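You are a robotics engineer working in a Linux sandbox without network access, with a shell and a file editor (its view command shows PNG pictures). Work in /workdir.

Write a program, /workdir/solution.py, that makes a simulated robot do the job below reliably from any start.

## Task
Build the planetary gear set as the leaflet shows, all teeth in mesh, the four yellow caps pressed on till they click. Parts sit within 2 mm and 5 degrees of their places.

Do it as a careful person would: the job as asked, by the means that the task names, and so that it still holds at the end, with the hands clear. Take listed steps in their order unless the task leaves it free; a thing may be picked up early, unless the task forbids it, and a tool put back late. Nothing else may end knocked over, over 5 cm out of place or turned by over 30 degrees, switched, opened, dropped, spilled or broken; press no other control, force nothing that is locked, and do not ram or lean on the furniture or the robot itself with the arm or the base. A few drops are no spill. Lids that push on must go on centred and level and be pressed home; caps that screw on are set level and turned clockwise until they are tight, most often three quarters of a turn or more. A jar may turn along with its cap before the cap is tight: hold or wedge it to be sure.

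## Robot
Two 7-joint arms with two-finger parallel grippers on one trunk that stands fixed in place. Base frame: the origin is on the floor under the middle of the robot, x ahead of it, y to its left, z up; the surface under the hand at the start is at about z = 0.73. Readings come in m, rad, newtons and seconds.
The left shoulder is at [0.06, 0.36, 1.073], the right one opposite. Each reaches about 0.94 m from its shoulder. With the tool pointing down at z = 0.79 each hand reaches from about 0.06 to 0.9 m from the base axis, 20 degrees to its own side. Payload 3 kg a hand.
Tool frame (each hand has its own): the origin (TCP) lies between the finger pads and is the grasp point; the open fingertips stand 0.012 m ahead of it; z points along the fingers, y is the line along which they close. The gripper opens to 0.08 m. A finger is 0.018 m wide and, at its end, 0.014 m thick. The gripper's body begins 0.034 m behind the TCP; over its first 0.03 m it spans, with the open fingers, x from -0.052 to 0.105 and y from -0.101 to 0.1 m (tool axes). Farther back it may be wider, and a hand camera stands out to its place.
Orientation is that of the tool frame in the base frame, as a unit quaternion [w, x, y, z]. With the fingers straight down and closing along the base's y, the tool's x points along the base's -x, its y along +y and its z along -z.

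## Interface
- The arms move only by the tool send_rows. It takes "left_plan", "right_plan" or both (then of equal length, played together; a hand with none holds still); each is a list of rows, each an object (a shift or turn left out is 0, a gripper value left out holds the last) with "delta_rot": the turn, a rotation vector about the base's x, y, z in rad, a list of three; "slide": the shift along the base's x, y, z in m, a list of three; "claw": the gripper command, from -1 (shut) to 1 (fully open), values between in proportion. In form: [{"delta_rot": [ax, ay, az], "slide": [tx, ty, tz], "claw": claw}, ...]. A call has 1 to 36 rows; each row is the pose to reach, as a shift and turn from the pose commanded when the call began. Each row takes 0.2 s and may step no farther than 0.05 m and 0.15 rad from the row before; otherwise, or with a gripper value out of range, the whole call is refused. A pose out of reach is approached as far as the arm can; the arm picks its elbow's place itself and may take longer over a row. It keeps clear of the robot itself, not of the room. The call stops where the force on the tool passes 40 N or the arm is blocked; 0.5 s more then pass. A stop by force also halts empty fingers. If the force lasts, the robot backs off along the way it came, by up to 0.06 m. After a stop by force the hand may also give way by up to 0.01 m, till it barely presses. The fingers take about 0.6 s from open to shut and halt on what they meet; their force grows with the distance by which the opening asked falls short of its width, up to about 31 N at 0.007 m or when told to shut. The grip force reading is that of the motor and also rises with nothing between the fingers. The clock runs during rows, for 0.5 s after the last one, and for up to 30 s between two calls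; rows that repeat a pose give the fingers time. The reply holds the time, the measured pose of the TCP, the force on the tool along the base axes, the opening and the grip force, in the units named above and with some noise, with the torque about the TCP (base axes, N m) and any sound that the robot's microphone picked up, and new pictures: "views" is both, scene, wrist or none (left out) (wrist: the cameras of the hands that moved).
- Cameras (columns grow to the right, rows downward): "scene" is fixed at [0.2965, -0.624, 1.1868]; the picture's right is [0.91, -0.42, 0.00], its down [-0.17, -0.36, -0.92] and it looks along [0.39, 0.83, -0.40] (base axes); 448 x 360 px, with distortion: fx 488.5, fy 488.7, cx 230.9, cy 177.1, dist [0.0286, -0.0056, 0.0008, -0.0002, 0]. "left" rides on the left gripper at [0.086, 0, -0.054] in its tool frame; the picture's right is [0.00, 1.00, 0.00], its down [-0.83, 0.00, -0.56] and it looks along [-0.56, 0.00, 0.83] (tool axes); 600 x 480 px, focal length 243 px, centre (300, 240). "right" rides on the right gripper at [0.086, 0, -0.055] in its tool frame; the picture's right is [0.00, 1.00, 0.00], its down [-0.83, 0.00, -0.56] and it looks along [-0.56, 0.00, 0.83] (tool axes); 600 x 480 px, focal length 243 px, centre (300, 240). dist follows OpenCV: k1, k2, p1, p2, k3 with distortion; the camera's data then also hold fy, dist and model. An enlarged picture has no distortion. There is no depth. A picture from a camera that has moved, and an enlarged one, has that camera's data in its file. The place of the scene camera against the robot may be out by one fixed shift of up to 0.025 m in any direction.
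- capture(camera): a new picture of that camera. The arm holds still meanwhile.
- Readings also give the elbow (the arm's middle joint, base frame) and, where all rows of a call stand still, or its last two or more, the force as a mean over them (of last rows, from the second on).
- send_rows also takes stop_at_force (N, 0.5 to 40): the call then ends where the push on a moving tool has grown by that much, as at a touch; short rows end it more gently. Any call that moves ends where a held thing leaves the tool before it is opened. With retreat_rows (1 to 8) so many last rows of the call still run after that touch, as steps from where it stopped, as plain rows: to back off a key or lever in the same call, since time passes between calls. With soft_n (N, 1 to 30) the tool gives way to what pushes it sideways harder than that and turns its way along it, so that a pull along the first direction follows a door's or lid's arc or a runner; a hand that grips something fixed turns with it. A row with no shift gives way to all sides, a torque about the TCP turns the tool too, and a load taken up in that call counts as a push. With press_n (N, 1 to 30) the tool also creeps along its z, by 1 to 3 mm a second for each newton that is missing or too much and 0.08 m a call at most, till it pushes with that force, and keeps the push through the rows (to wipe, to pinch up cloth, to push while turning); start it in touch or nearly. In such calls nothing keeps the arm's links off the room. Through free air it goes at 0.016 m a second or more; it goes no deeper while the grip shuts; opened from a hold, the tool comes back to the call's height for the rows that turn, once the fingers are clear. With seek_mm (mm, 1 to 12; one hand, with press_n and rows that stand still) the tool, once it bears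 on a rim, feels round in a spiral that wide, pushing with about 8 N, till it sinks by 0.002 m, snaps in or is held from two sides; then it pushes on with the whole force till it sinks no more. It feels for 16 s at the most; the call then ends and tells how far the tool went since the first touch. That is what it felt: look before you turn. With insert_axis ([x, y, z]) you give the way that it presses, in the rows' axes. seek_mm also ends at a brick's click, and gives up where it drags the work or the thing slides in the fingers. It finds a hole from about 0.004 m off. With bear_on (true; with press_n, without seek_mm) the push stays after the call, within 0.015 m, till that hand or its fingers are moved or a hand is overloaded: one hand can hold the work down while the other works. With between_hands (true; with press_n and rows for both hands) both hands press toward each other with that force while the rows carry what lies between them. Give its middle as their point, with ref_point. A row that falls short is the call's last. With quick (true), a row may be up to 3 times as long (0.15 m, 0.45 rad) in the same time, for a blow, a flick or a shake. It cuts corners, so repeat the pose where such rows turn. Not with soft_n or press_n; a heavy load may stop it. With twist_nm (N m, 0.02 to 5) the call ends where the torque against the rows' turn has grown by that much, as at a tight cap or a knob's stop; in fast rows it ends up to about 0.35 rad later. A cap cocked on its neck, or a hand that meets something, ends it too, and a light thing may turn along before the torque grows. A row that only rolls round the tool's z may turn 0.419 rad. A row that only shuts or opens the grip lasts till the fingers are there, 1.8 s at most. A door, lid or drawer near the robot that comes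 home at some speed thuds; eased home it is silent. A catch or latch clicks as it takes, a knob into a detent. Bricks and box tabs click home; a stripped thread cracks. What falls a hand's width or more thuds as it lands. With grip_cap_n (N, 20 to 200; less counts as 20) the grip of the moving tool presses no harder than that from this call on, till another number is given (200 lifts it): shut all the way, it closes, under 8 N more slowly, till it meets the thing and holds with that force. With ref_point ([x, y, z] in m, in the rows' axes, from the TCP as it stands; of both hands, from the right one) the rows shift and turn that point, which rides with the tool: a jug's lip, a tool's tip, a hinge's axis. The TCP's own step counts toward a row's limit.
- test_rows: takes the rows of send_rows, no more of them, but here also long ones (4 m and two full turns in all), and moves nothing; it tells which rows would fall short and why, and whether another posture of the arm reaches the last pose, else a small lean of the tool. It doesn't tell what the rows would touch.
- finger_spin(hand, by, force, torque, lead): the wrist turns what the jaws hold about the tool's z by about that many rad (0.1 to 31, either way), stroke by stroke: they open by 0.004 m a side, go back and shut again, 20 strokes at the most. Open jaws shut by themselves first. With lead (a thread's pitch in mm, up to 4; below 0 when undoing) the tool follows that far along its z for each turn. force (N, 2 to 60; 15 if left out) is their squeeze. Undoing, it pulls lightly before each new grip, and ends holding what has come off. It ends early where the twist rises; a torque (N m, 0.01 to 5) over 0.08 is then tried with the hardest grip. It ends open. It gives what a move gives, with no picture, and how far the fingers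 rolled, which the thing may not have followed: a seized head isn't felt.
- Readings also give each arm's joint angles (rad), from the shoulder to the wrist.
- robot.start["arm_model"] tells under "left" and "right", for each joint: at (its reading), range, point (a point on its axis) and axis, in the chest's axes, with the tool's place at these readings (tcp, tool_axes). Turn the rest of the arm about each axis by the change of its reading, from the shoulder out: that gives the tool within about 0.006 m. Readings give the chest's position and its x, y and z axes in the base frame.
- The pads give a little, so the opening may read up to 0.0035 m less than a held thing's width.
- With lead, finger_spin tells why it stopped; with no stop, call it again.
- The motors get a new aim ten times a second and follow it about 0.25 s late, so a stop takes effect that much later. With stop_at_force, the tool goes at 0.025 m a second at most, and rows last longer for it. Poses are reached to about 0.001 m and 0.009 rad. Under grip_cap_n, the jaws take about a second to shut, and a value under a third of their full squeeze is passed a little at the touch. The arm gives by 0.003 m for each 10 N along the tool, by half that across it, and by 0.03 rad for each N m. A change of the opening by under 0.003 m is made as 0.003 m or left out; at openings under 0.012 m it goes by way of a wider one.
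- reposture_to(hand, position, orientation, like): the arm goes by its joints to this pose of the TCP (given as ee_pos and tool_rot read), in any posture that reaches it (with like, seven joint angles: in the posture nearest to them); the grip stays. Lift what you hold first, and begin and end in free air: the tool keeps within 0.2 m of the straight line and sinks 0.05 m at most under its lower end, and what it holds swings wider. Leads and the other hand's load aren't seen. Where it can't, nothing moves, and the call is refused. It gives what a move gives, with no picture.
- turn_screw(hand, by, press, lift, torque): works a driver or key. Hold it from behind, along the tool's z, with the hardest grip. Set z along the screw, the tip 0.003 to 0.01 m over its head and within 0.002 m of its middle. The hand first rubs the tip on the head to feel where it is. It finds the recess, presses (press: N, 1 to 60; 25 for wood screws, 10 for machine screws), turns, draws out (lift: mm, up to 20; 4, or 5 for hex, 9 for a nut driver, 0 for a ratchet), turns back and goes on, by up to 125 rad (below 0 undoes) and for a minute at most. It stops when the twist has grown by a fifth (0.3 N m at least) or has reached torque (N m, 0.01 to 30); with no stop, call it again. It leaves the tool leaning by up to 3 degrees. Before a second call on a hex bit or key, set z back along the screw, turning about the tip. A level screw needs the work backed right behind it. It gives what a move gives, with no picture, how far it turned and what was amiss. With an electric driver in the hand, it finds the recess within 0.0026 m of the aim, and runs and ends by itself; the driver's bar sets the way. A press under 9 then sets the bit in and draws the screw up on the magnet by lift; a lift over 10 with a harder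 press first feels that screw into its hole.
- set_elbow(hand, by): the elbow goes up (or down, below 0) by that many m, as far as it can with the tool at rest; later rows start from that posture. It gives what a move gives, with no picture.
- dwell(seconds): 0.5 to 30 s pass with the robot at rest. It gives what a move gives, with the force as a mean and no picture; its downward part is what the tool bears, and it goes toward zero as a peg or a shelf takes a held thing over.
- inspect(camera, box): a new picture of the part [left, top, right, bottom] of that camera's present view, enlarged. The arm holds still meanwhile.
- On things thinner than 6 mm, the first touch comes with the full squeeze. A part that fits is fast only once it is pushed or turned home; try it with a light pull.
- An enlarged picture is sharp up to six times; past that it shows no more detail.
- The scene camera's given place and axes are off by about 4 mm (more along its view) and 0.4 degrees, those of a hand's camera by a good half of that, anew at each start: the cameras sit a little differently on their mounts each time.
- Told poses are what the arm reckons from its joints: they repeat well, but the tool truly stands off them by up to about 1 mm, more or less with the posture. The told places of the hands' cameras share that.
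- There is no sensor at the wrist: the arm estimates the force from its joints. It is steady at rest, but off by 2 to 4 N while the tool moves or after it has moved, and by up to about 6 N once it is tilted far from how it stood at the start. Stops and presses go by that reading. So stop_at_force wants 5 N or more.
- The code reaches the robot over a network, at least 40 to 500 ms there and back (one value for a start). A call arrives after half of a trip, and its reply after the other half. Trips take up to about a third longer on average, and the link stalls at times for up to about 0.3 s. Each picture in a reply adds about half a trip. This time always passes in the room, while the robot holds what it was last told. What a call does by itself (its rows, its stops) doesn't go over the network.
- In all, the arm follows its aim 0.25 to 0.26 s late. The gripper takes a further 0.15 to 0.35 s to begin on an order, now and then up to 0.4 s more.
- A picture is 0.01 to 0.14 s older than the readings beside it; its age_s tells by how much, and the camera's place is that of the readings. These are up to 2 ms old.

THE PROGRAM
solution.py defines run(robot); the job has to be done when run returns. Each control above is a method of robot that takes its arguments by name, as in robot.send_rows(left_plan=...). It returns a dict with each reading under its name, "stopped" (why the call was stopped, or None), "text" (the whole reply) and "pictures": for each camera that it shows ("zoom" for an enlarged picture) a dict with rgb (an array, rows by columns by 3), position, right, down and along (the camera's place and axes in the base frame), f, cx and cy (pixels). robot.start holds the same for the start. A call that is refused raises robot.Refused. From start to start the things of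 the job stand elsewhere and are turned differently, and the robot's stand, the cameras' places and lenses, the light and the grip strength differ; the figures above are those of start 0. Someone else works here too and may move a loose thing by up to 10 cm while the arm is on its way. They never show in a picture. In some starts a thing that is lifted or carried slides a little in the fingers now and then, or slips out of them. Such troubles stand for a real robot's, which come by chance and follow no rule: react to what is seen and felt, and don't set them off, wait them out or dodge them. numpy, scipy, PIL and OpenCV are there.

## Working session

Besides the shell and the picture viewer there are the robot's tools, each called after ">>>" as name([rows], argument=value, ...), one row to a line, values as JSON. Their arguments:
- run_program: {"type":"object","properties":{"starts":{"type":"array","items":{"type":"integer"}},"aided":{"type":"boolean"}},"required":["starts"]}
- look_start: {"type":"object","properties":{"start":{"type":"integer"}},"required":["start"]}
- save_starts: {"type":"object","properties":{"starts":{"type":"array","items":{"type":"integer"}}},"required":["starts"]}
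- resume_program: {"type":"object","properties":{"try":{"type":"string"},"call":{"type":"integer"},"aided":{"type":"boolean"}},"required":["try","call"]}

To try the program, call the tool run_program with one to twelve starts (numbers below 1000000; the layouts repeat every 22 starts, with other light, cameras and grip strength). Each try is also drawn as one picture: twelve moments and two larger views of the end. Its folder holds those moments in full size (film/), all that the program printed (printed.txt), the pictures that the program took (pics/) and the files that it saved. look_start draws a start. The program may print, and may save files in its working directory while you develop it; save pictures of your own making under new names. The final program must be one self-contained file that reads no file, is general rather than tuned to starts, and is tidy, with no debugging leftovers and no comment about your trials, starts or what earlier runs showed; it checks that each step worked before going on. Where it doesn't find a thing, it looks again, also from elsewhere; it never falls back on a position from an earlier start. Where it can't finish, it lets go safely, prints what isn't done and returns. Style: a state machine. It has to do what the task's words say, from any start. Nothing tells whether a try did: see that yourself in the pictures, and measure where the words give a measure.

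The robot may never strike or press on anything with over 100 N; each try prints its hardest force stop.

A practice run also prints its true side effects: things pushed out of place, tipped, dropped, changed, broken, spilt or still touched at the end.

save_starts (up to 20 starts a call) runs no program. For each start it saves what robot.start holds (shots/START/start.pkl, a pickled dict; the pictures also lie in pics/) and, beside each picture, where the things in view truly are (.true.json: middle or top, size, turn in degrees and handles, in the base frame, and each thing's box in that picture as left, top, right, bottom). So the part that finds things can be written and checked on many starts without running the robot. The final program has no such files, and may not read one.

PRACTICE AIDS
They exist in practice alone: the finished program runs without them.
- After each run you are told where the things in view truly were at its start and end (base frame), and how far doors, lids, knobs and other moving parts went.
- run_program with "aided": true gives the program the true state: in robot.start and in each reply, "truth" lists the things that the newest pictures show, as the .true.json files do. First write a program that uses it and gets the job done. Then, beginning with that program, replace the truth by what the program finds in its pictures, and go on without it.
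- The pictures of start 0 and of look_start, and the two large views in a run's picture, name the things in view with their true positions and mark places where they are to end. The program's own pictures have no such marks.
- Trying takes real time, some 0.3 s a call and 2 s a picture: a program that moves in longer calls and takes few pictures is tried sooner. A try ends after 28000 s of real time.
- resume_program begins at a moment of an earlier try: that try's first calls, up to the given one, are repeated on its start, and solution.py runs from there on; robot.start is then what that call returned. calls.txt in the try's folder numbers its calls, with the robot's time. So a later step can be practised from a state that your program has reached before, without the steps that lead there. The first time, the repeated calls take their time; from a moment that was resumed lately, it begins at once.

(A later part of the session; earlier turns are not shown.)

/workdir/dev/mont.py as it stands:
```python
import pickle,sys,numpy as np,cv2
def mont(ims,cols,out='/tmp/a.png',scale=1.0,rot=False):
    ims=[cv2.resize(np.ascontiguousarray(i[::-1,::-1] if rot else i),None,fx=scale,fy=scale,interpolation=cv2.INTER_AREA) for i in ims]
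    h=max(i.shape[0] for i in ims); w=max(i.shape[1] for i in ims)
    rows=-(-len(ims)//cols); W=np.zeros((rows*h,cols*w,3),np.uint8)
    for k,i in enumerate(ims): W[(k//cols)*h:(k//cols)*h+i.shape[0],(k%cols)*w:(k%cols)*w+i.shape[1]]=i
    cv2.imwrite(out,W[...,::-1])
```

View /tmp/a.png

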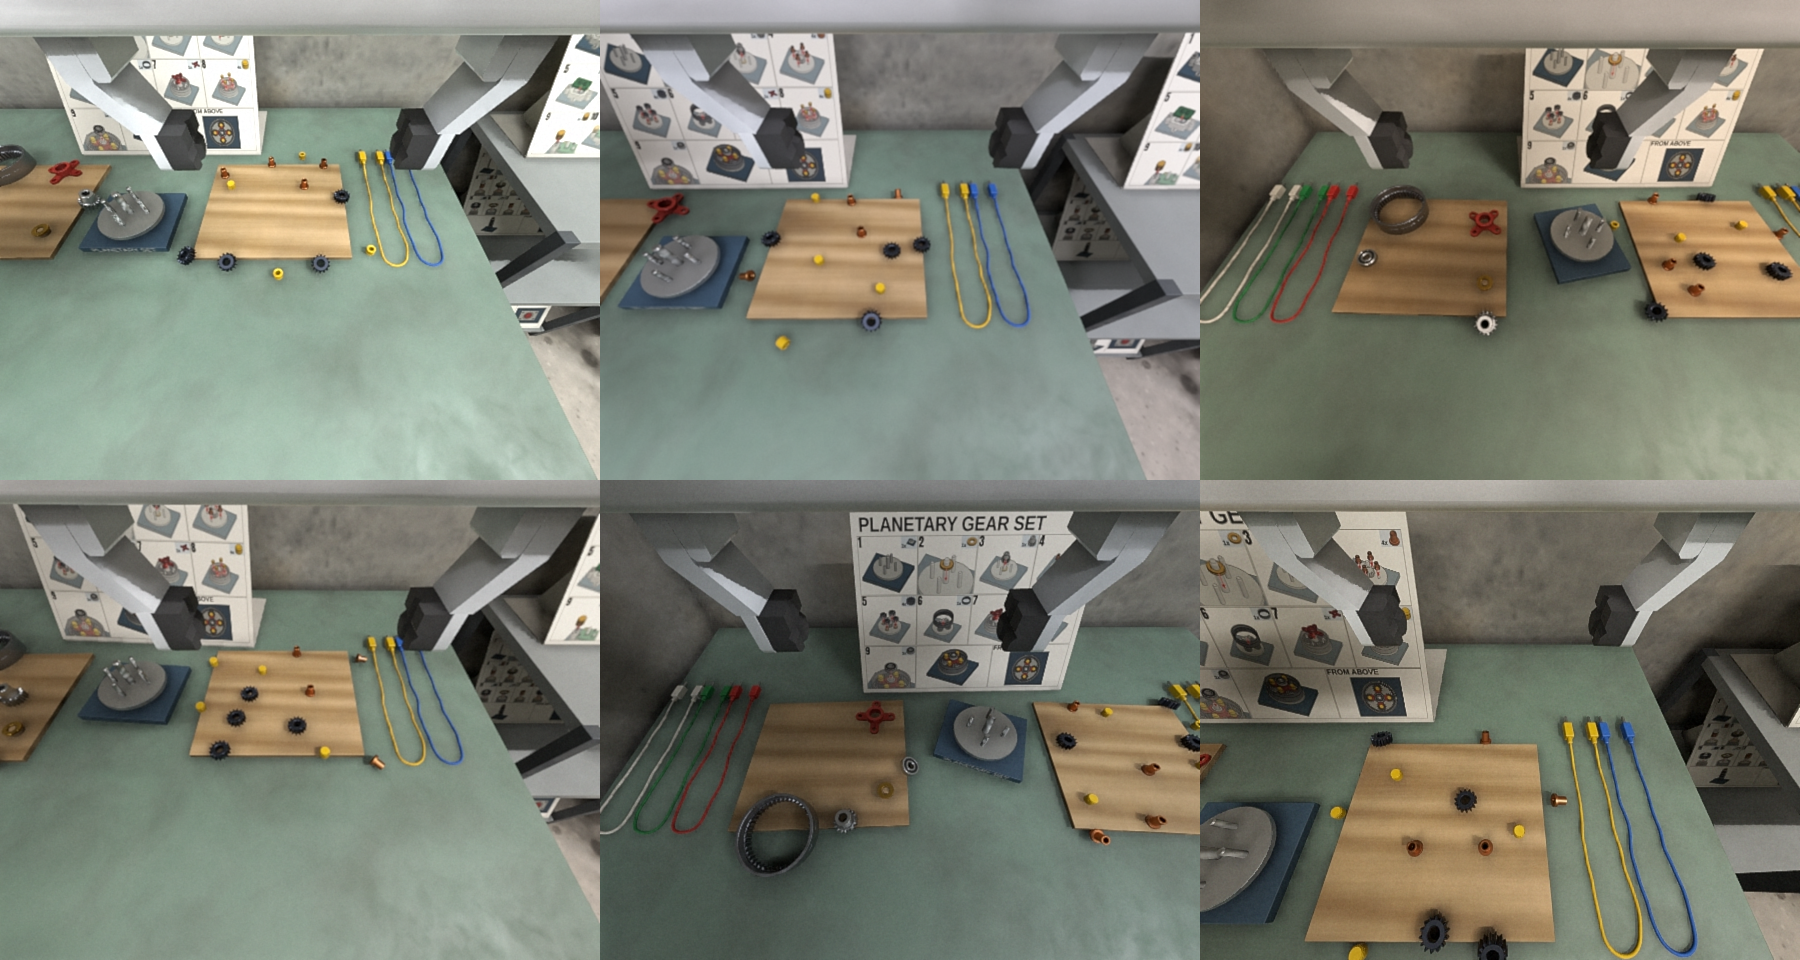

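```bash
cd /workdir; mkdir -p src; cat > src/10_core.py <<'E'
import cv2
import numpy as np
from scipy.spatial.transform import Rotation

MM = 1e-3
UP = np.array([0.0, 0.0, 1.0])
rad, deg = np.radians, np.degrees


# ---------------------------------------------------------------- frames

def unit(v):
    v = np.asarray(v, float)
    return v / np.maximum(np.linalg.norm(v, axis=-1, keepdims=True), 1e-12)


def turn(rotvec):
    return Rotation.from_rotvec(np.asarray(rotvec, float)).as_matrix()


def rotvec(matrix):
    return Rotation.from_matrix(matrix).as_rotvec()


def turn_between(a, b):
    """The shortest turn, as a rotation vector, that takes direction a to b."""
    axis = np.cross(a, b)
    if np.linalg.norm(axis) < 1e-9:
        return np.zeros(3) if np.dot(a, b) > 0 else np.pi * unit(np.cross(a, [0.6, 0.8, 0.1]))
    return unit(axis) * np.arctan2(np.linalg.norm(axis), np.dot(a, b))


def heading(angle):
    return np.array([np.cos(angle), np.sin(angle), 0.0])


def wrap(angle, period=2 * np.pi):
    return (angle + period / 2) % period - period / 2


class Pose:
    """A rigid placement: p is the origin, the columns of R are the axes."""

    def __init__(self, p=(0, 0, 0), R=None):
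        self.p = np.array(p, float)
        self.R = np.eye(3) if R is None else np.array(R, float)

    def __matmul__(self, other):
        return Pose(self.p + self.R @ other.p, self.R @ other.R)

    def __call__(self, points):
        return np.asarray(points, float) @ self.R.T + self.p

    def inv(self):
        return Pose(-self.R.T @ self.p, self.R.T)

    def local(self, points):
        return (np.asarray(points, float) - self.p) @ self.R

    def shifted(self, by):
        return Pose(self.p + by, self.R)

    def turned(self, by, about):
        R = turn(by)
        return Pose(about + R @ (self.p - about), R @ self.R)

    @property
    def axis(self):
        return self.R[:, 2]

    @property
    def tilt(self):
        return float(np.arccos(np.clip(self.R[2, 2], -1, 1)))

    @property
    def yaw(self):
        return float(np.arctan2(self.R[1, 0], self.R[0, 0]))


E
cat > src/20_shape.py <<'E'
# ---------------------------------------------------------------- shapes of the parts

class Shape:
    """Edges and solid of a part. It is built in mm, z along its axis from its foot, and kept in m."""

    SPACING = 1.6

    def __init__(self):
        self.edge = np.zeros((0, 4, 3))   # point, tangent and the normals of the two faces that meet
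        self.fine = np.zeros(0, bool)     # edges that depend on the turn about the axis
        self.tubes = np.zeros((0, 6))     # the solid: x, y, z0, z1, inner and outer radius
        self.walls = np.zeros((0, 5))     # round walls that give an outline: x, y, z0, z1, radius

    def add_edges(self, points, tangents, n1, n2, fine):
        rows = np.stack(np.broadcast_arrays(np.asarray(points) * MM, unit(tangents), unit(n1), unit(n2)), axis=1)
        self.edge = np.concatenate([self.edge, rows])
        self.fine = np.concatenate([self.fine, np.full(len(rows), fine)])

    def line(self, a, b, n1, n2, count=None):
        a, b = np.array(a, float), np.array(b, float)
        count = count or max(1, round(np.linalg.norm(b - a) / self.SPACING))
        self.add_edges(a + np.outer((np.arange(count) + 0.5) / count, b - a), b - a, n1, n2, True)

    def lathe(self, profile, at=(0, 0), count=40, arc=(0, 2 * np.pi), fine=False):
        """A circle for each inner corner of a (radius, z) profile that has the solid to its left."""
        profile = np.array(profile, float)
        step = unit(np.diff(profile, axis=0))
        angle = arc[0] + (np.arange(count) + 0.5) / count * (arc[1] - arc[0])
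        out = np.column_stack([np.cos(angle), np.sin(angle), 0 * angle])
        for (r, z), a, b in zip(profile[1:-1], step[:-1], step[1:]):
            self.add_edges(out * r + [at[0], at[1], z], np.cross(UP, out),
                           out * a[1] - UP * a[0], out * b[1] - UP * b[0], fine)

    def tube(self, z0, z1, inner, outer, at=(0, 0), wall=True):
        self.tubes = np.vstack([self.tubes, np.array([*at, z0, z1, inner, outer]) * MM])
        if wall:
            self.walls = np.vstack([self.walls, np.array([*at, z0, z1, outer]) * MM])

    def teeth(self, count, root, tip, z0, z1, widths, roof):
        """Teeth with roof-shaped ends; widths are the half widths at the root, the middle and the tip."""
        radii = (root, (root + tip) / 2, tip)
        for angle in np.arange(count) * 2 * np.pi / count:
            e, s = heading(angle), heading(angle + np.pi / 2)
            out = e * np.sign(tip - root)
            for side in (s, -s):
                flank = [e * r + side * w for r, w in zip(radii, widths)]
                for a, b in zip(flank[:-1], flank[1:]):
                    self.line(a + UP * (z1 - roof), b + UP * (z1 - roof), side, side + UP, 1)
                self.line(flank[2] + UP * (z0 + roof), flank[2] + UP * (z1 - roof), out, side + 0.6 * out, 3)
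            self.line(e * root + UP * z1, e * tip + UP * z1, UP + s, UP - s, 2)
            middle = e * (0.6 * root + 0.4 * tip)
            self.tube(z0 + roof / 2, z1 - roof / 2, 0, 1.25 * widths[0], middle[:2], wall=False)

    def hides(self, points, eye):
        """Which of the points are hidden from the eye by the solid; all in the shape's frame."""
        x, y, z0, z1, inner, outer = self.tubes.T
        margin = 0.25 * MM
        ray = eye - points
        dz = np.where(np.abs(ray[:, 2:]) < 1e-9, 1e-9, ray[:, 2:])
        ta, tb = (z0 + margin - points[:, 2:]) / dz, (z1 - margin - points[:, 2:]) / dz
        lo, hi = np.maximum(np.minimum(ta, tb), 0), np.minimum(np.maximum(ta, tb), 1)
        ox, oy = points[:, :1] - x, points[:, 1:2] - y
        a = ray[:, :1] ** 2 + ray[:, 1:2] ** 2 + 1e-12
        b, c = ox * ray[:, :1] + oy * ray[:, 1:2], ox ** 2 + oy ** 2

        def radius2(t):
            return (a * t + 2 * b) * t + c

        near = radius2(np.minimum(np.maximum(-b / a, lo), hi))
        far = np.maximum(radius2(lo), radius2(hi))
        return ((lo < hi) & (near < (outer - margin) ** 2) & (far > (inner + margin) ** 2)).any(axis=1)

    def seen_edges(self, eye, fine=True, every=1):
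        """Points and tangents of the edges and outlines that show from the eye (the shape's frame)."""
        edge = (self.edge if fine else self.edge[~self.fine])[::every]
        ray = unit(eye - edge[:, 0])
        facing = np.einsum('nkj,nj->nk', edge[:, 2:], ray).max(axis=1) > 0.05
        points, tangents = [edge[facing, 0]], [edge[facing, 1]]
        for x, y, z0, z1, r in self.walls:
            distance = np.hypot(eye[0] - x, eye[1] - y)
            if distance > 1.05 * r:
                count = max(1, round((z1 - z0) / (0.6 * every * self.SPACING * MM)))
                z = z0 + (np.arange(count) + 0.5) / count * (z1 - z0)
                for side in (-1, 1):
                    angle = np.arctan2(eye[1] - y, eye[0] - x) + side * np.arccos(r / distance)
                    points.append(np.outer(z, UP) + heading(angle) * r + [x, y, 0])
                    tangents.append(np.tile(UP, (count, 1)))
        points, tangents = np.concatenate(points), np.concatenate(tangents)
        keep = ~self.hides(points, eye) & (np.abs(np.sum(tangents * unit(eye - points), axis=1)) < 0.96)
        return points[keep], tangents[keep]


E
cat > src/30_view.py <<'E'
# ---------------------------------------------------------------- pictures

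class View:
    """A picture with the true place of its camera, and the strength of the edges in it."""

    def __init__(self, rgb, f, centre, told, correction):
        self.rgb, self.f, self.centre = rgb, f, np.array(centre, float)
        self.told, self.camera = told, told @ correction
        self.gradients = {}

    def project(self, points):
        local = self.camera.local(points)
        return self.f * local[..., :2] / np.maximum(local[..., 2:], 1e-4) + self.centre

    def rays(self, pixels):
        flat = (np.asarray(pixels, float) - self.centre) / self.f
        return unit(np.concatenate([flat, np.ones_like(flat[..., :1])], axis=-1)) @ self.camera.R.T

    def on_level(self, pixels, z):
        rays = self.rays(pixels)
        return self.camera.p + rays * ((z - self.camera.p[2]) / np.minimum(rays[..., 2:], -1e-3))

    def inside(self, pixels, border=2):
        height, width = self.rgb.shape[:2]
        return ((pixels > border) & (pixels < [width - 1 - border, height - 1 - border])).all(axis=-1)

    def scale(self, point):
        """Pixels to the metre at a point."""
        return self.f / self.camera.local(point)[2]

    def gradient(self, blur):
        """Colour gradients along x and y, in units of the picture's grain."""
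        if blur not in self.gradients:
            image = cv2.GaussianBlur(np.sqrt(self.rgb.astype(np.float32) + 20), (0, 0), blur)
            gx, gy = cv2.Sobel(image, -1, 1, 0), cv2.Sobel(image, -1, 0, 1)
            grain = max(float(np.median(np.sqrt((gx ** 2 + gy ** 2).sum(axis=2))[::3, ::3])), 0.12)
            self.gradients[blur] = gx / grain, gy / grain
        return self.gradients[blur]

    def nearest_edges(self, pixels, normals, reach):
        """For each pixel the offset along its normal to the most likely edge, and that edge's worth (0 to 1)."""
        blur = 1.0 if reach < 4 else 1.5
        span = int(np.ceil(2 * reach)) + 2
        offsets = np.arange(-span, span + 1, dtype=np.float32)
        along = normals[:, ::-1] * [1, -1]
        gx = gy = 0
        for side in (-2.0, 0.0, 2.0):
            grid = ((pixels + side * along)[:, None] + offsets[:, None] * normals[:, None]).astype(np.float32)
            x, y = (cv2.remap(g, grid, None, cv2.INTER_LINEAR) / 3 for g in self.gradient(blur))
            gx, gy = gx + x, gy + y
        nx, ny = normals[:, :1, None], normals[:, 1:, None]
        across = np.linalg.norm(gx * nx + gy * ny, axis=2)
        strength = np.maximum(across - 1.5 * np.linalg.norm(gx * ny - gy * nx, axis=2) - 0.5, 0)
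        left, middle, right = across[:, :-2], across[:, 1:-1], across[:, 2:]
        peak = (middle >= left) & (middle > right)
        worth = peak * strength[:, 1:-1] / (strength[:, 1:-1] + 2.5)
        place = offsets[1:-1] + peak * 0.5 * (right - left) / np.maximum(2 * middle - left - right, 1e-6)
        best = np.argmax(worth * np.exp(-0.5 * (place / reach) ** 2), axis=1)
        rows = np.arange(len(best))
        return place[rows, best], worth[rows, best]


class Matches:
    """The visible edge points of a placed shape, matched to the edges of one view."""

    def __init__(self, view, shape, pose, reach, hidden=None, fine=True, every=1):
        local, tangents = shape.seen_edges(pose.local(view.camera.p), fine, every)
        points = pose(local)
        pixels = view.project(points)
        keep = view.inside(pixels)
        if hidden is not None:
            keep &= ~hidden(points, view)
        self.points, self.pixels = points[keep], pixels[keep]
        along = unit(view.project(self.points + tangents[keep] @ pose.R.T * 1e-4) - self.pixels)
        self.normals = along[:, ::-1] * [1, -1]
        self.offset = self.worth = np.zeros(0)
        if keep.any():
            self.offset, self.worth = view.nearest_edges(self.pixels, self.normals, reach)
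        self.weight = self.worth * np.exp(-0.5 * (self.offset / reach) ** 2)
        seen = view.camera.local(self.points)
        depth = seen[:, 2:]
        slope = np.hstack([self.normals, -np.sum(self.normals * seen[:, :2], axis=1, keepdims=True) / depth])
        self.slope = (slope * view.f / depth) @ view.camera.R.T   # pixels along the normal for a shift of the point

    def jacobian(self, pivot):
        return np.hstack([self.slope, np.cross(self.points - pivot, self.slope)])


E
cat > dev/geo.py <<'E'
import sys,pickle,copy
sys.path.insert(0,'/workdir/dev')
for f in ('10_core','20_shape','30_view'): exec(open(f'/workdir/src/{f}.py').read())
from mont import mont
np.set_printoptions(precision=2,suppress=True,linewidth=200)
def mkview(pic,corr=Pose()):
    M=np.array([pic['right'],pic['down'],pic['along']]).T; u,_,vt=np.linalg.svd(M)
    return View(pic['rgb'],pic['f'],(pic['cx']-.5,pic['cy']-.5),Pose(pic['position'],u@vt),corr)
def overlay(v,shape,pose,hidden=None,fine=True,z=1):
    m=Matches(v,shape,pose,1.5,hidden,fine); im=cv2.resize(v.rgb,None,fx=z,fy=z,interpolation=cv2.INTER_CUBIC)
    for p,w in zip(m.pixels,m.weight):
        cv2.circle(im,tuple(np.round(((p+.5)*z-.5)*8).astype(int)),8,(0,255,0) if w>0.25 else (255,0,255),-1,cv2.LINE_AA,3)
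    return im
def carrier(g):
    s=Shape()
    R,zd,zb=g['R'],g['zd'],g['zb']
    s.lathe([(R,zb),(R,zd-g['cd']),(R-g['cd'],zd),(0,zd)],count=100); s.tube(zb,zd,0,R)
    r,z,c,d=g['r0'],g['z0'],g['c0'],g['d0']
    s.lathe([(R,zd),(r,zd),(r,z-d),(r-c,z),(0,z)],count=24); s.tube(zd,z-d,0,r); s.tube(z-d-1,z,0,r-c,wall=False)
    r,z,c,d=g['r1'],g['z1'],g['c1'],g['d1']
    for k in range(4):
        at=heading(k*np.pi/2)[:2]*g['P']
        s.lathe([(R,zd),(r,zd),(r,z-d),(r-c,z),(0,z)],at,count=20); s.tube(zd,z-d,0,r,at); s.tube(z-d-1,z,0,r-c,at,wall=False)
    a,b=g['a'],g['b']
    cs=[(a,b),(-a,b),(-a,-b),(a,-b),(a,b)]
    for p,q in zip(cs[:-1],cs[1:]):
        n=np.cross([q[0]-p[0],q[1]-p[1],0],UP)
        s.line((*p,zb),(*q,zb),UP,n,30)
    return s
def gfit(views,build,g,free,pose,corr=None,reaches=(12,12,8,8,5,5,3,3,2,2,1.5,1.5,1.2,1.2),perview=0,flat=False):
    """fit pose, geometry and camera correction"""
    g=dict(g)
    for it,reach in enumerate(reaches):
        sh=build(g); Js=[];rs=[];ws=[]
        fr=free if it>=1 else []
        for vi,v in enumerate(views):
            if corr is not None: v.camera=v.told@corr
            m=Matches(v,sh,pose,reach); J=[m.jacobian(pose.p)]
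            Jc=-m.jacobian(v.camera.p); Jc=np.hstack([Jc[:,:3]@v.camera.R,Jc[:,3:]@v.camera.R])
            J.append(Jc*(corr is not None))
            Jv=np.zeros((len(m.points),3*len(views))); Jv[:,3*vi:3*vi+3]=-m.slope*(perview>0); J.append(Jv)
            for k in fr:
                g2=dict(g); g2[k]+=0.01; p2=pose(build(g2).seen_edges(pose.local(v.camera.p))[0])
                from scipy.spatial import cKDTree
                d,i=cKDTree(p2).query(m.points); dd=(p2[i]-m.points)*(d<3e-5)[:,None]
                J.append((dd*m.slope).sum(1,keepdims=True)/0.01/MM)
            Js.append(np.hstack(J)); rs.append(m.offset); ws.append(m.weight)
        J=np.vstack(Js); r=np.concatenate(rs); w=np.concatenate(ws)
        damp=np.array([1/.02]*3+[1/.2 if not flat else 1e6]*2+[1/.2]+[1/.002]*3+[1/.004]*3+[1/1e-4]*(3*len(views))+[1/.001]*len(fr))**2*reach**2
        x=np.linalg.solve(J.T@(J*w[:,None])+np.diag(damp),J.T@(w*r))
        pose=pose.turned(x[3:6],pose.p).shifted(x[:3])
        if corr is not None: corr=corr@Pose(x[6:9],turn(x[9:12]))
        if perview:
            for vi,v in enumerate(views): v.told=v.told.shifted(x[12+3*vi:15+3*vi]); v.camera=v.camera.shifted(x[12+3*vi:15+3*vi]); v.sh=getattr(v,'sh',0)+x[12+3*vi:15+3*vi]
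        for k,d in zip(fr,x[12+3*len(views):]): g[k]+=d/MM
    if corr is not None:
        for v in views: v.camera=v.told@corr
    print('score',[round(float(x.mean()),2) for x in ws],'pose',pose.p*1e3,deg(pose.tilt),deg(pose.yaw),{k:round(v,2) for k,v in g.items()})
    if corr is not None: print('corr',corr.p*1e3,deg(rotvec(corr.R)))
    if perview: print([v.sh*1e3 for v in views])
    return g,pose,corr
if __name__=='__main__':
    L=pickle.load(open('/workdir/runs/003_start0/log.pkl','rb'))
    vs=[mkview(l['pic']) for l in L if l['tag']=='carrier']
    g=dict(R=54,zd=25,zb=15,cd=.6,r0=6,z0=80,c0=1.5,d0=2.5,r1=4,z1=58,c1=1.2,d1=2,P=30,a=75,b=65)
    pose=Pose([.707,.18,.73],turn([0,0,rad(-84)]))
    mont([overlay(v,carrier(g),pose) for v in vs],3,rot=True,scale=.85)
E
python3 dev/geo.py
```

```text
(no output)
```

View /tmp/a.png

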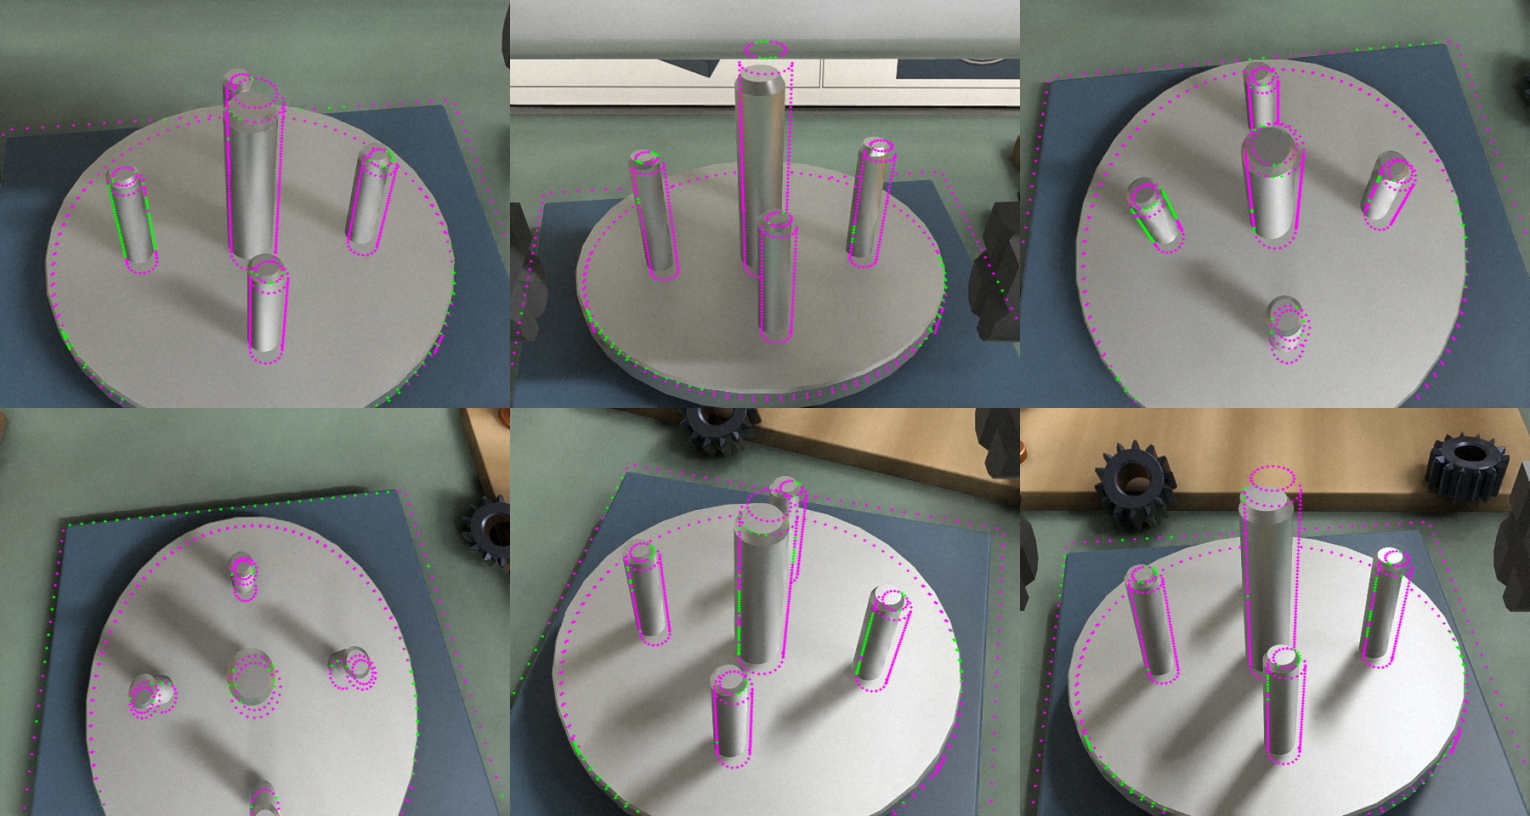

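```bash
cd /workdir; cat > dev/g1.py <<'E'
from geo import *
L=pickle.load(open('/workdir/runs/003_start0/log.pkl','rb'))
vs=[mkview(l['pic']) for l in L if l['tag']=='carrier']
g=dict(R=55,zd=28,zb=15,cd=.6,r0=6,z0=80,c0=1.5,d0=2.5,r1=4,z1=61,c1=1.2,d1=2,P=30,a=75,b=65)
pose=Pose([.707,.18,.73],turn([0,0,rad(-84)]))
g,pose,corr=gfit(vs,carrier,g,['R','zd','zb','z1'],pose,Pose(),flat=True)
g,pose,corr=gfit(vs,carrier,g,['R','zd','zb','z1','cd','r0','c0','d0','r1','c1','d1','a','b'],pose,corr,(3,3,2,2,1.5,1.5,1.2,1.2,1,1),perview=1,flat=True)
mont([overlay(v,carrier(g),pose) for v in vs[:2]],2,rot=True,scale=1.3)
pickle.dump((corr.p,corr.R),open('/tmp/corr.pkl','wb'))
E
cd dev; time python3 g1.py
```

```text
score [0.57, 0.59, 0.58, 0.61, 0.58, 0.59] pose [707.16 180.05 751.76] 3.4150945850063763e-06 -83.59257235075107 {'R': np.float64(54.87), 'zd': np.float64(31.9), 'zb': np.float64(14.77), 'cd': 0.6, 'r0': 6, 'z0': 80, 'c0': 1.5, 'd0': 2.5, 'r1': 4, 'z1': np.float64(63.05), 'c1': 1.2, 'd1': 2, 'P': 30, 'a': 75, 'b': 65}
corr [ -1.32  14.59 -23.65] [0.34 0.08 0.15]
score [0.62, 0.6, 0.64, 0.65, 0.63, 0.66] pose [707.12 180.02 751.72] 2.9575586669421963e-06 -83.68608798464282 {'R': np.float64(54.82), 'zd': np.float64(31.91), 'zb': np.float64(15.37), 'cd': np.float64(0.48), 'r0': np.float64(6.0), 'z0': 80, 'c0': np.float64(1.49), 'd0': np.float64(2.29), 'r1': np.float64(3.94), 'z1': np.float64(63.01), 'c1': np.float64(0.99), 'd1': np.float64(1.54), 'P': 30, 'a': np.float64(74.66), 'b': np.float64(64.77)}
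corr [ -0.99  14.45 -23.67] [ 0.29 -0.05  0.15]
[array([-0.08,  0.1 , -0.12]), array([-0.04, -0.03, -0.05]), array([ 0.05, -0.18, -0.04]), array([ 0.07,  0.08, -0.1 ]), array([0.08, 0.09, 0.01]), array([-0.08, -0.06,  0.28])]
real	0m5.426s
user	0m7.603s
sys	0m0.221s
```

View /tmp/a.png

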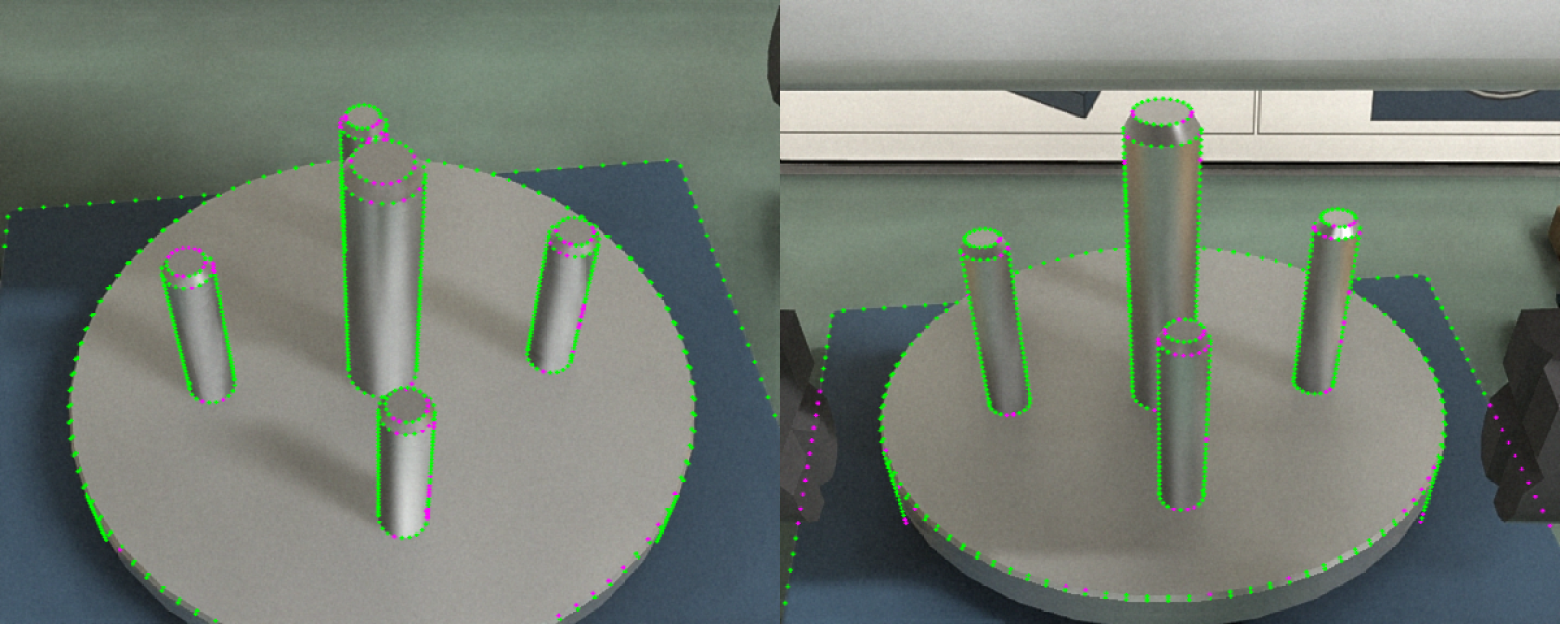

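```bash
cd /workdir; cat > dev/g2.py <<'E'
from geo import *
L=pickle.load(open('/workdir/runs/003_start0/log.pkl','rb'))
cp,cR=pickle.load(open('/tmp/corr.pkl','rb'))
zc=np.array([0,0.563,-0.827]); corr=Pose(cp-zc*(cp@zc),cR)
def ringprof(ro,ri,z0,z1,co,ci): return [(ri+ci,z0),(ro-co,z0),(ro,z0+co),(ro,z1-co),(ro-co,z1),(ri+ci,z1),(ri,z1-ci),(ri,z0+ci),(ri+ci,z0),(ro-co,z0)]
def thrust(g):
    s=Shape(); s.lathe(ringprof(g['ro'],g['ri'],0,g['h'],g['co'],g['ci'])); s.tube(0,g['h'],g['ri'],g['ro']); return s
def bearing(g):
    s=thrust(g); h=g['h']
    s.lathe([(16,h),(g['a'],h),(g['a']-g['e'],h-g['e']),(g['b']+g['e'],h-g['e']),(g['b'],h),(7,h)]); return s
def bush(g):
    s=Shape(); ro,rb,ri,hf,h,c,ci=[g[k] for k in 'ro rb ri hf h c ci'.split()]
    s.lathe([(ri+ci,0),(ro-c,0),(ro,c),(ro,hf-c),(ro-c,hf),(rb,hf),(rb,h-c),(rb-c,h),(ri+ci,h),(ri,h-ci),(ri,ci),(ri+ci,0),(ro-c,0)],count=30)
    s.tube(0,hf,ri,ro); s.tube(hf-.6,h,ri,rb); return s
def cap(g):
    s=Shape(); r,h,c,d,zg=[g[k] for k in 'r h c d zg'.split()]
    s.lathe([(0,0),(r,g['z0']),(r,zg),(r,h-d),(r-c,h),(0,h)],count=30); s.tube(0,h-d,0,r); s.tube(h-d-1,h,0,r-c,wall=False); return s
def planet(g):
    s=Shape(); s.lathe(ringprof(g['ro'],g['ri'],0,g['h'],g['co'],g['ci'])); s.tube(0,g['h'],g['ri'],g['ro'],wall=False)
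    s.teeth(14,g['ro'],g['tip'],0,g['h'],(g['w0'],g['w1'],g['w2']),g['roof']); return s
def sun(g):
    s=Shape(); ro,rb,ri,hf,h,c,ci=[g[k] for k in 'ro rb ri hf h c ci'.split()]
    s.lathe([(ri+ci,0),(ro-c,0),(ro,c),(ro,hf-c),(ro-c,hf),(rb,hf),(rb,h-c),(rb-c,h),(ri+ci,h),(ri,h-ci),(ri,ci),(ri+ci,0),(ro-c,0)])
    s.tube(0,hf,ri,ro,wall=False); s.tube(hf-.6,h,ri,rb)
    s.teeth(16,ro,g['tip'],0,hf,(g['w0'],g['w1'],g['w2']),g['roof']); return s
def ring(g):
    s=Shape(); ro,ri,rr,hf,h,c=[g[k] for k in 'ro ri rr hf h c'.split()]
    s.lathe([(0,0),(ro,0),(ro,hf),(ro,h-c),(ro-c,h),(ri+c,h),(ri,h-c),(ri,hf),(rr,hf),(rr,0)],count=100)
    s.tube(0,hf,rr,ro); s.tube(hf-.6,h,ri,ro)
    s.teeth(44,rr,g['tip'],0,hf,(g['w0'],g['w1'],g['w2']),g['roof']); return s
def plate(g):
    s=Shape(); ro,ri,h,c,ci,t,w,rh,ch=[g[k] for k in 'ro ri h c ci t w rh ch'.split()]
    s.lathe([(ro,0),(ro,h-c),(ro-c,h),(ri+ci,h),(ri,h-ci),(ri,0),(ro,0)]); s.tube(0,h,ri,ro)
    for k in range(4):
        a=k*np.pi/2; e,n=heading(a),heading(a+np.pi/2); at=e[:2]*30
        s.lathe([(w,t),(rh+ch,t),(rh,t-ch),(rh,0),(w,0)],at,count=16,fine=True)
        s.lathe([(0,0),(w,0),(w,t),(0,t)],at,count=14,arc=(a-np.pi/2,a+np.pi/2),fine=True)
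        s.tube(0,t,rh,w,at,wall=False); s.tube(0,t,0,w,e[:2]*17,wall=False)
        for sd in (n,-n):
            s.line(e*14+sd*w+UP*t,e*30+sd*w+UP*t,UP,sd); s.line(e*14+sd*w,e*30+sd*w,-UP,sd)
    return s
T={'thrust':(thrust,dict(ro=13,ri=6.3,h=4,co=.5,ci=.8),[.636,.339,.747],0,'ro ri co ci'),
'bearing':(bearing,dict(ro=16,ri=6.2,h=10,co=.5,ci=.9,a=13.6,b=8.6,e=.4),[.577,.516,.739],0,'ro ri co ci a b e'),
'bush':(bush,dict(ro=9.5,rb=6,ri=4.2,hf=4,h=18,c=.5,ci=.7),[.672,-.07,.739],0,'ro rb ri hf c ci h'),
'cap':(cap,dict(r=7.5,h=13,c=1.5,d=1.7,zg=8.5,z0=0.3),[.752,-.022,.739],0,'r c d zg z0'),
'planet':(planet,dict(ro=11.5,ri=6.2,h=14,co=.5,ci=1,tip=15.5,w0=1.3,w1=1.1,w2=.4,roof=1.5),[.627,.059,.739],-87,'ro ri co ci tip w0 w1 w2 roof'),
'sun':(sun,dict(ro=13.5,rb=10.5,ri=6.2,hf=14,h=31,c=.5,ci=1,tip=17.5,w0=1.3,w1=1.1,w2=.4,roof=1.5),[.605,.582,.7355],36,'ro rb ri hf c ci tip w0 w1 w2 roof'),
'ring':(ring,dict(ro=52,ri=48,rr=46.5,hf=15,h=30,c=.5,tip=42.5,w0=1.8,w1=1.2,w2=.5,roof=1.5),[.786,.506,.739],96,'ro ri rr hf c tip w0 w1 w2 roof'),
'plate':(plate,dict(ro=15,ri=11,h=15,c=.6,ci=1,t=5,w=8.5,rh=4.4,ch=.6),[.792,.345,.739],98,'ro ri c ci t w rh ch'),
}
ims=[]
for n in sys.argv[1:]:
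    b,g,p,yaw,free=T[n]
    vs=[mkview(l['pic'],corr if l['hand']=='left' else Pose()) for l in L if l['tag']==n]
    print(n,p)
    best=None
    import io,contextlib
    for dz in (-.003,0,.003,.006):
      for dy in ((0,) if n not in('planet','sun','ring') else (0,.5)):
        pose=Pose(np.array(p)+[0,0,dz],(turn([rad(-19),0,0]) if n=='sun' else np.eye(3))@turn([0,0,rad(yaw+dy*360/{'planet':14,'sun':16}.get(n,44))]))
        with contextlib.redirect_stdout(io.StringIO()): _,pose,_=gfit(vs,b,g,[],pose,None,(25,20,15,12,8,5,3,2,2),flat=n!='sun')
        sc=sum(Matches(v,b(g),pose,2).weight.mean() for v in vs)
        if best is None or sc>best[0]: best=(sc,pose)
    pose=best[1]
    g,pose,_=gfit(vs,b,g,free.split(),pose,None,(4,4,3,3,2,2,1.5,1.5,1.2,1.2),perview=1,flat=n!='sun')
    ims.append(overlay(vs[0],b(g),pose))
mont(ims,4,rot=True,scale=.8)
E
cd dev; sed -i 's/{k:round(v,2) for/{k:round(float(v),2) for/; s/if perview: print.*//' geo.py; time python3 g2.py thrust bearing bush cap planet sun ring plate
```

```text
thrust [0.636, 0.339, 0.747]
score [0.65, 0.68, 0.6] pose [635.82 339.23 741.26] 0.0 -3.031140307454148e-06 {'ro': 12.99, 'ri': 6.16, 'h': 4.0, 'co': 0.42, 'ci': 0.65}
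bearing [0.577, 0.516, 0.739]
score [0.73, 0.72, 0.69] pose [577.25 516.47 733.63] 0.0 -3.2927945265136867e-07 {'ro': 15.9, 'ri': 6.14, 'h': 10.0, 'co': 0.42, 'ci': 0.63, 'a': 13.44, 'b': 8.53, 'e': 0.4}
bush [0.672, -0.07, 0.739]
score [0.6, 0.28, 0.19] pose [672.57 -71.35 742.29] 1.2074182697257333e-06 9.065373424375318e-06 {'ro': 9.32, 'rb': 6.04, 'ri': 4.05, 'hf': 4.03, 'h': 18.18, 'c': 0.46, 'ci': 0.46}
cap [0.752, -0.022, 0.739]
score [0.81, 0.77, 0.78] pose [754.82 -23.31 739.69] 0.0 3.251759965583283e-06 {'r': 7.55, 'h': 13.0, 'c': 1.22, 'd': 1.87, 'zg': 8.47, 'z0': 0.35}
planet [0.627, 0.059, 0.739]
score [0.6, 0.62, 0.63] pose [629.44  57.37 740.31] 1.7075472925031877e-06 -86.86333238283478 {'ro': 11.77, 'ri': 6.37, 'h': 14.0, 'co': 0.43, 'ci': 0.82, 'tip': 15.57, 'w0': 1.52, 'w1': 1.48, 'w2': 0.54, 'roof': 1.68}
sun [0.605, 0.582, 0.7355]
score [0.6, 0.57, 0.57] pose [605.85 582.7  730.17] 19.391695686055197 35.43157623078778 {'ro': 13.76, 'rb': 10.98, 'ri': 6.15, 'hf': 14.05, 'h': 31.0, 'c': 0.43, 'ci': 0.64, 'tip': 17.59, 'w0': 1.68, 'w1': 1.25, 'w2': 0.56, 'roof': 2.0}
ring [0.786, 0.506, 0.739]
score [0.45, 0.44] pose [786.94 505.83 732.72] 0.0 95.89426780996386 {'ro': 52.25, 'ri': 48.15, 'rr': 46.68, 'hf': 17.07, 'h': 30.0, 'c': 0.49, 'tip': 42.66, 'w0': 1.8, 'w1': 1.2, 'w2': 0.78, 'roof': 1.5}
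plate [0.792, 0.345, 0.739]
score [0.61, 0.59] pose [791.74 344.94 732.92] 1.7075472925031877e-06 97.587473128983 {'ro': 16.49, 'ri': 11.28, 'h': 15.0, 'c': -0.01, 'ci': 0.59, 't': 4.74, 'w': 8.45, 'rh': 4.33, 'ch': -0.03}
real	0m19.742s
user	0m21.426s
sys	0m0.267s
```

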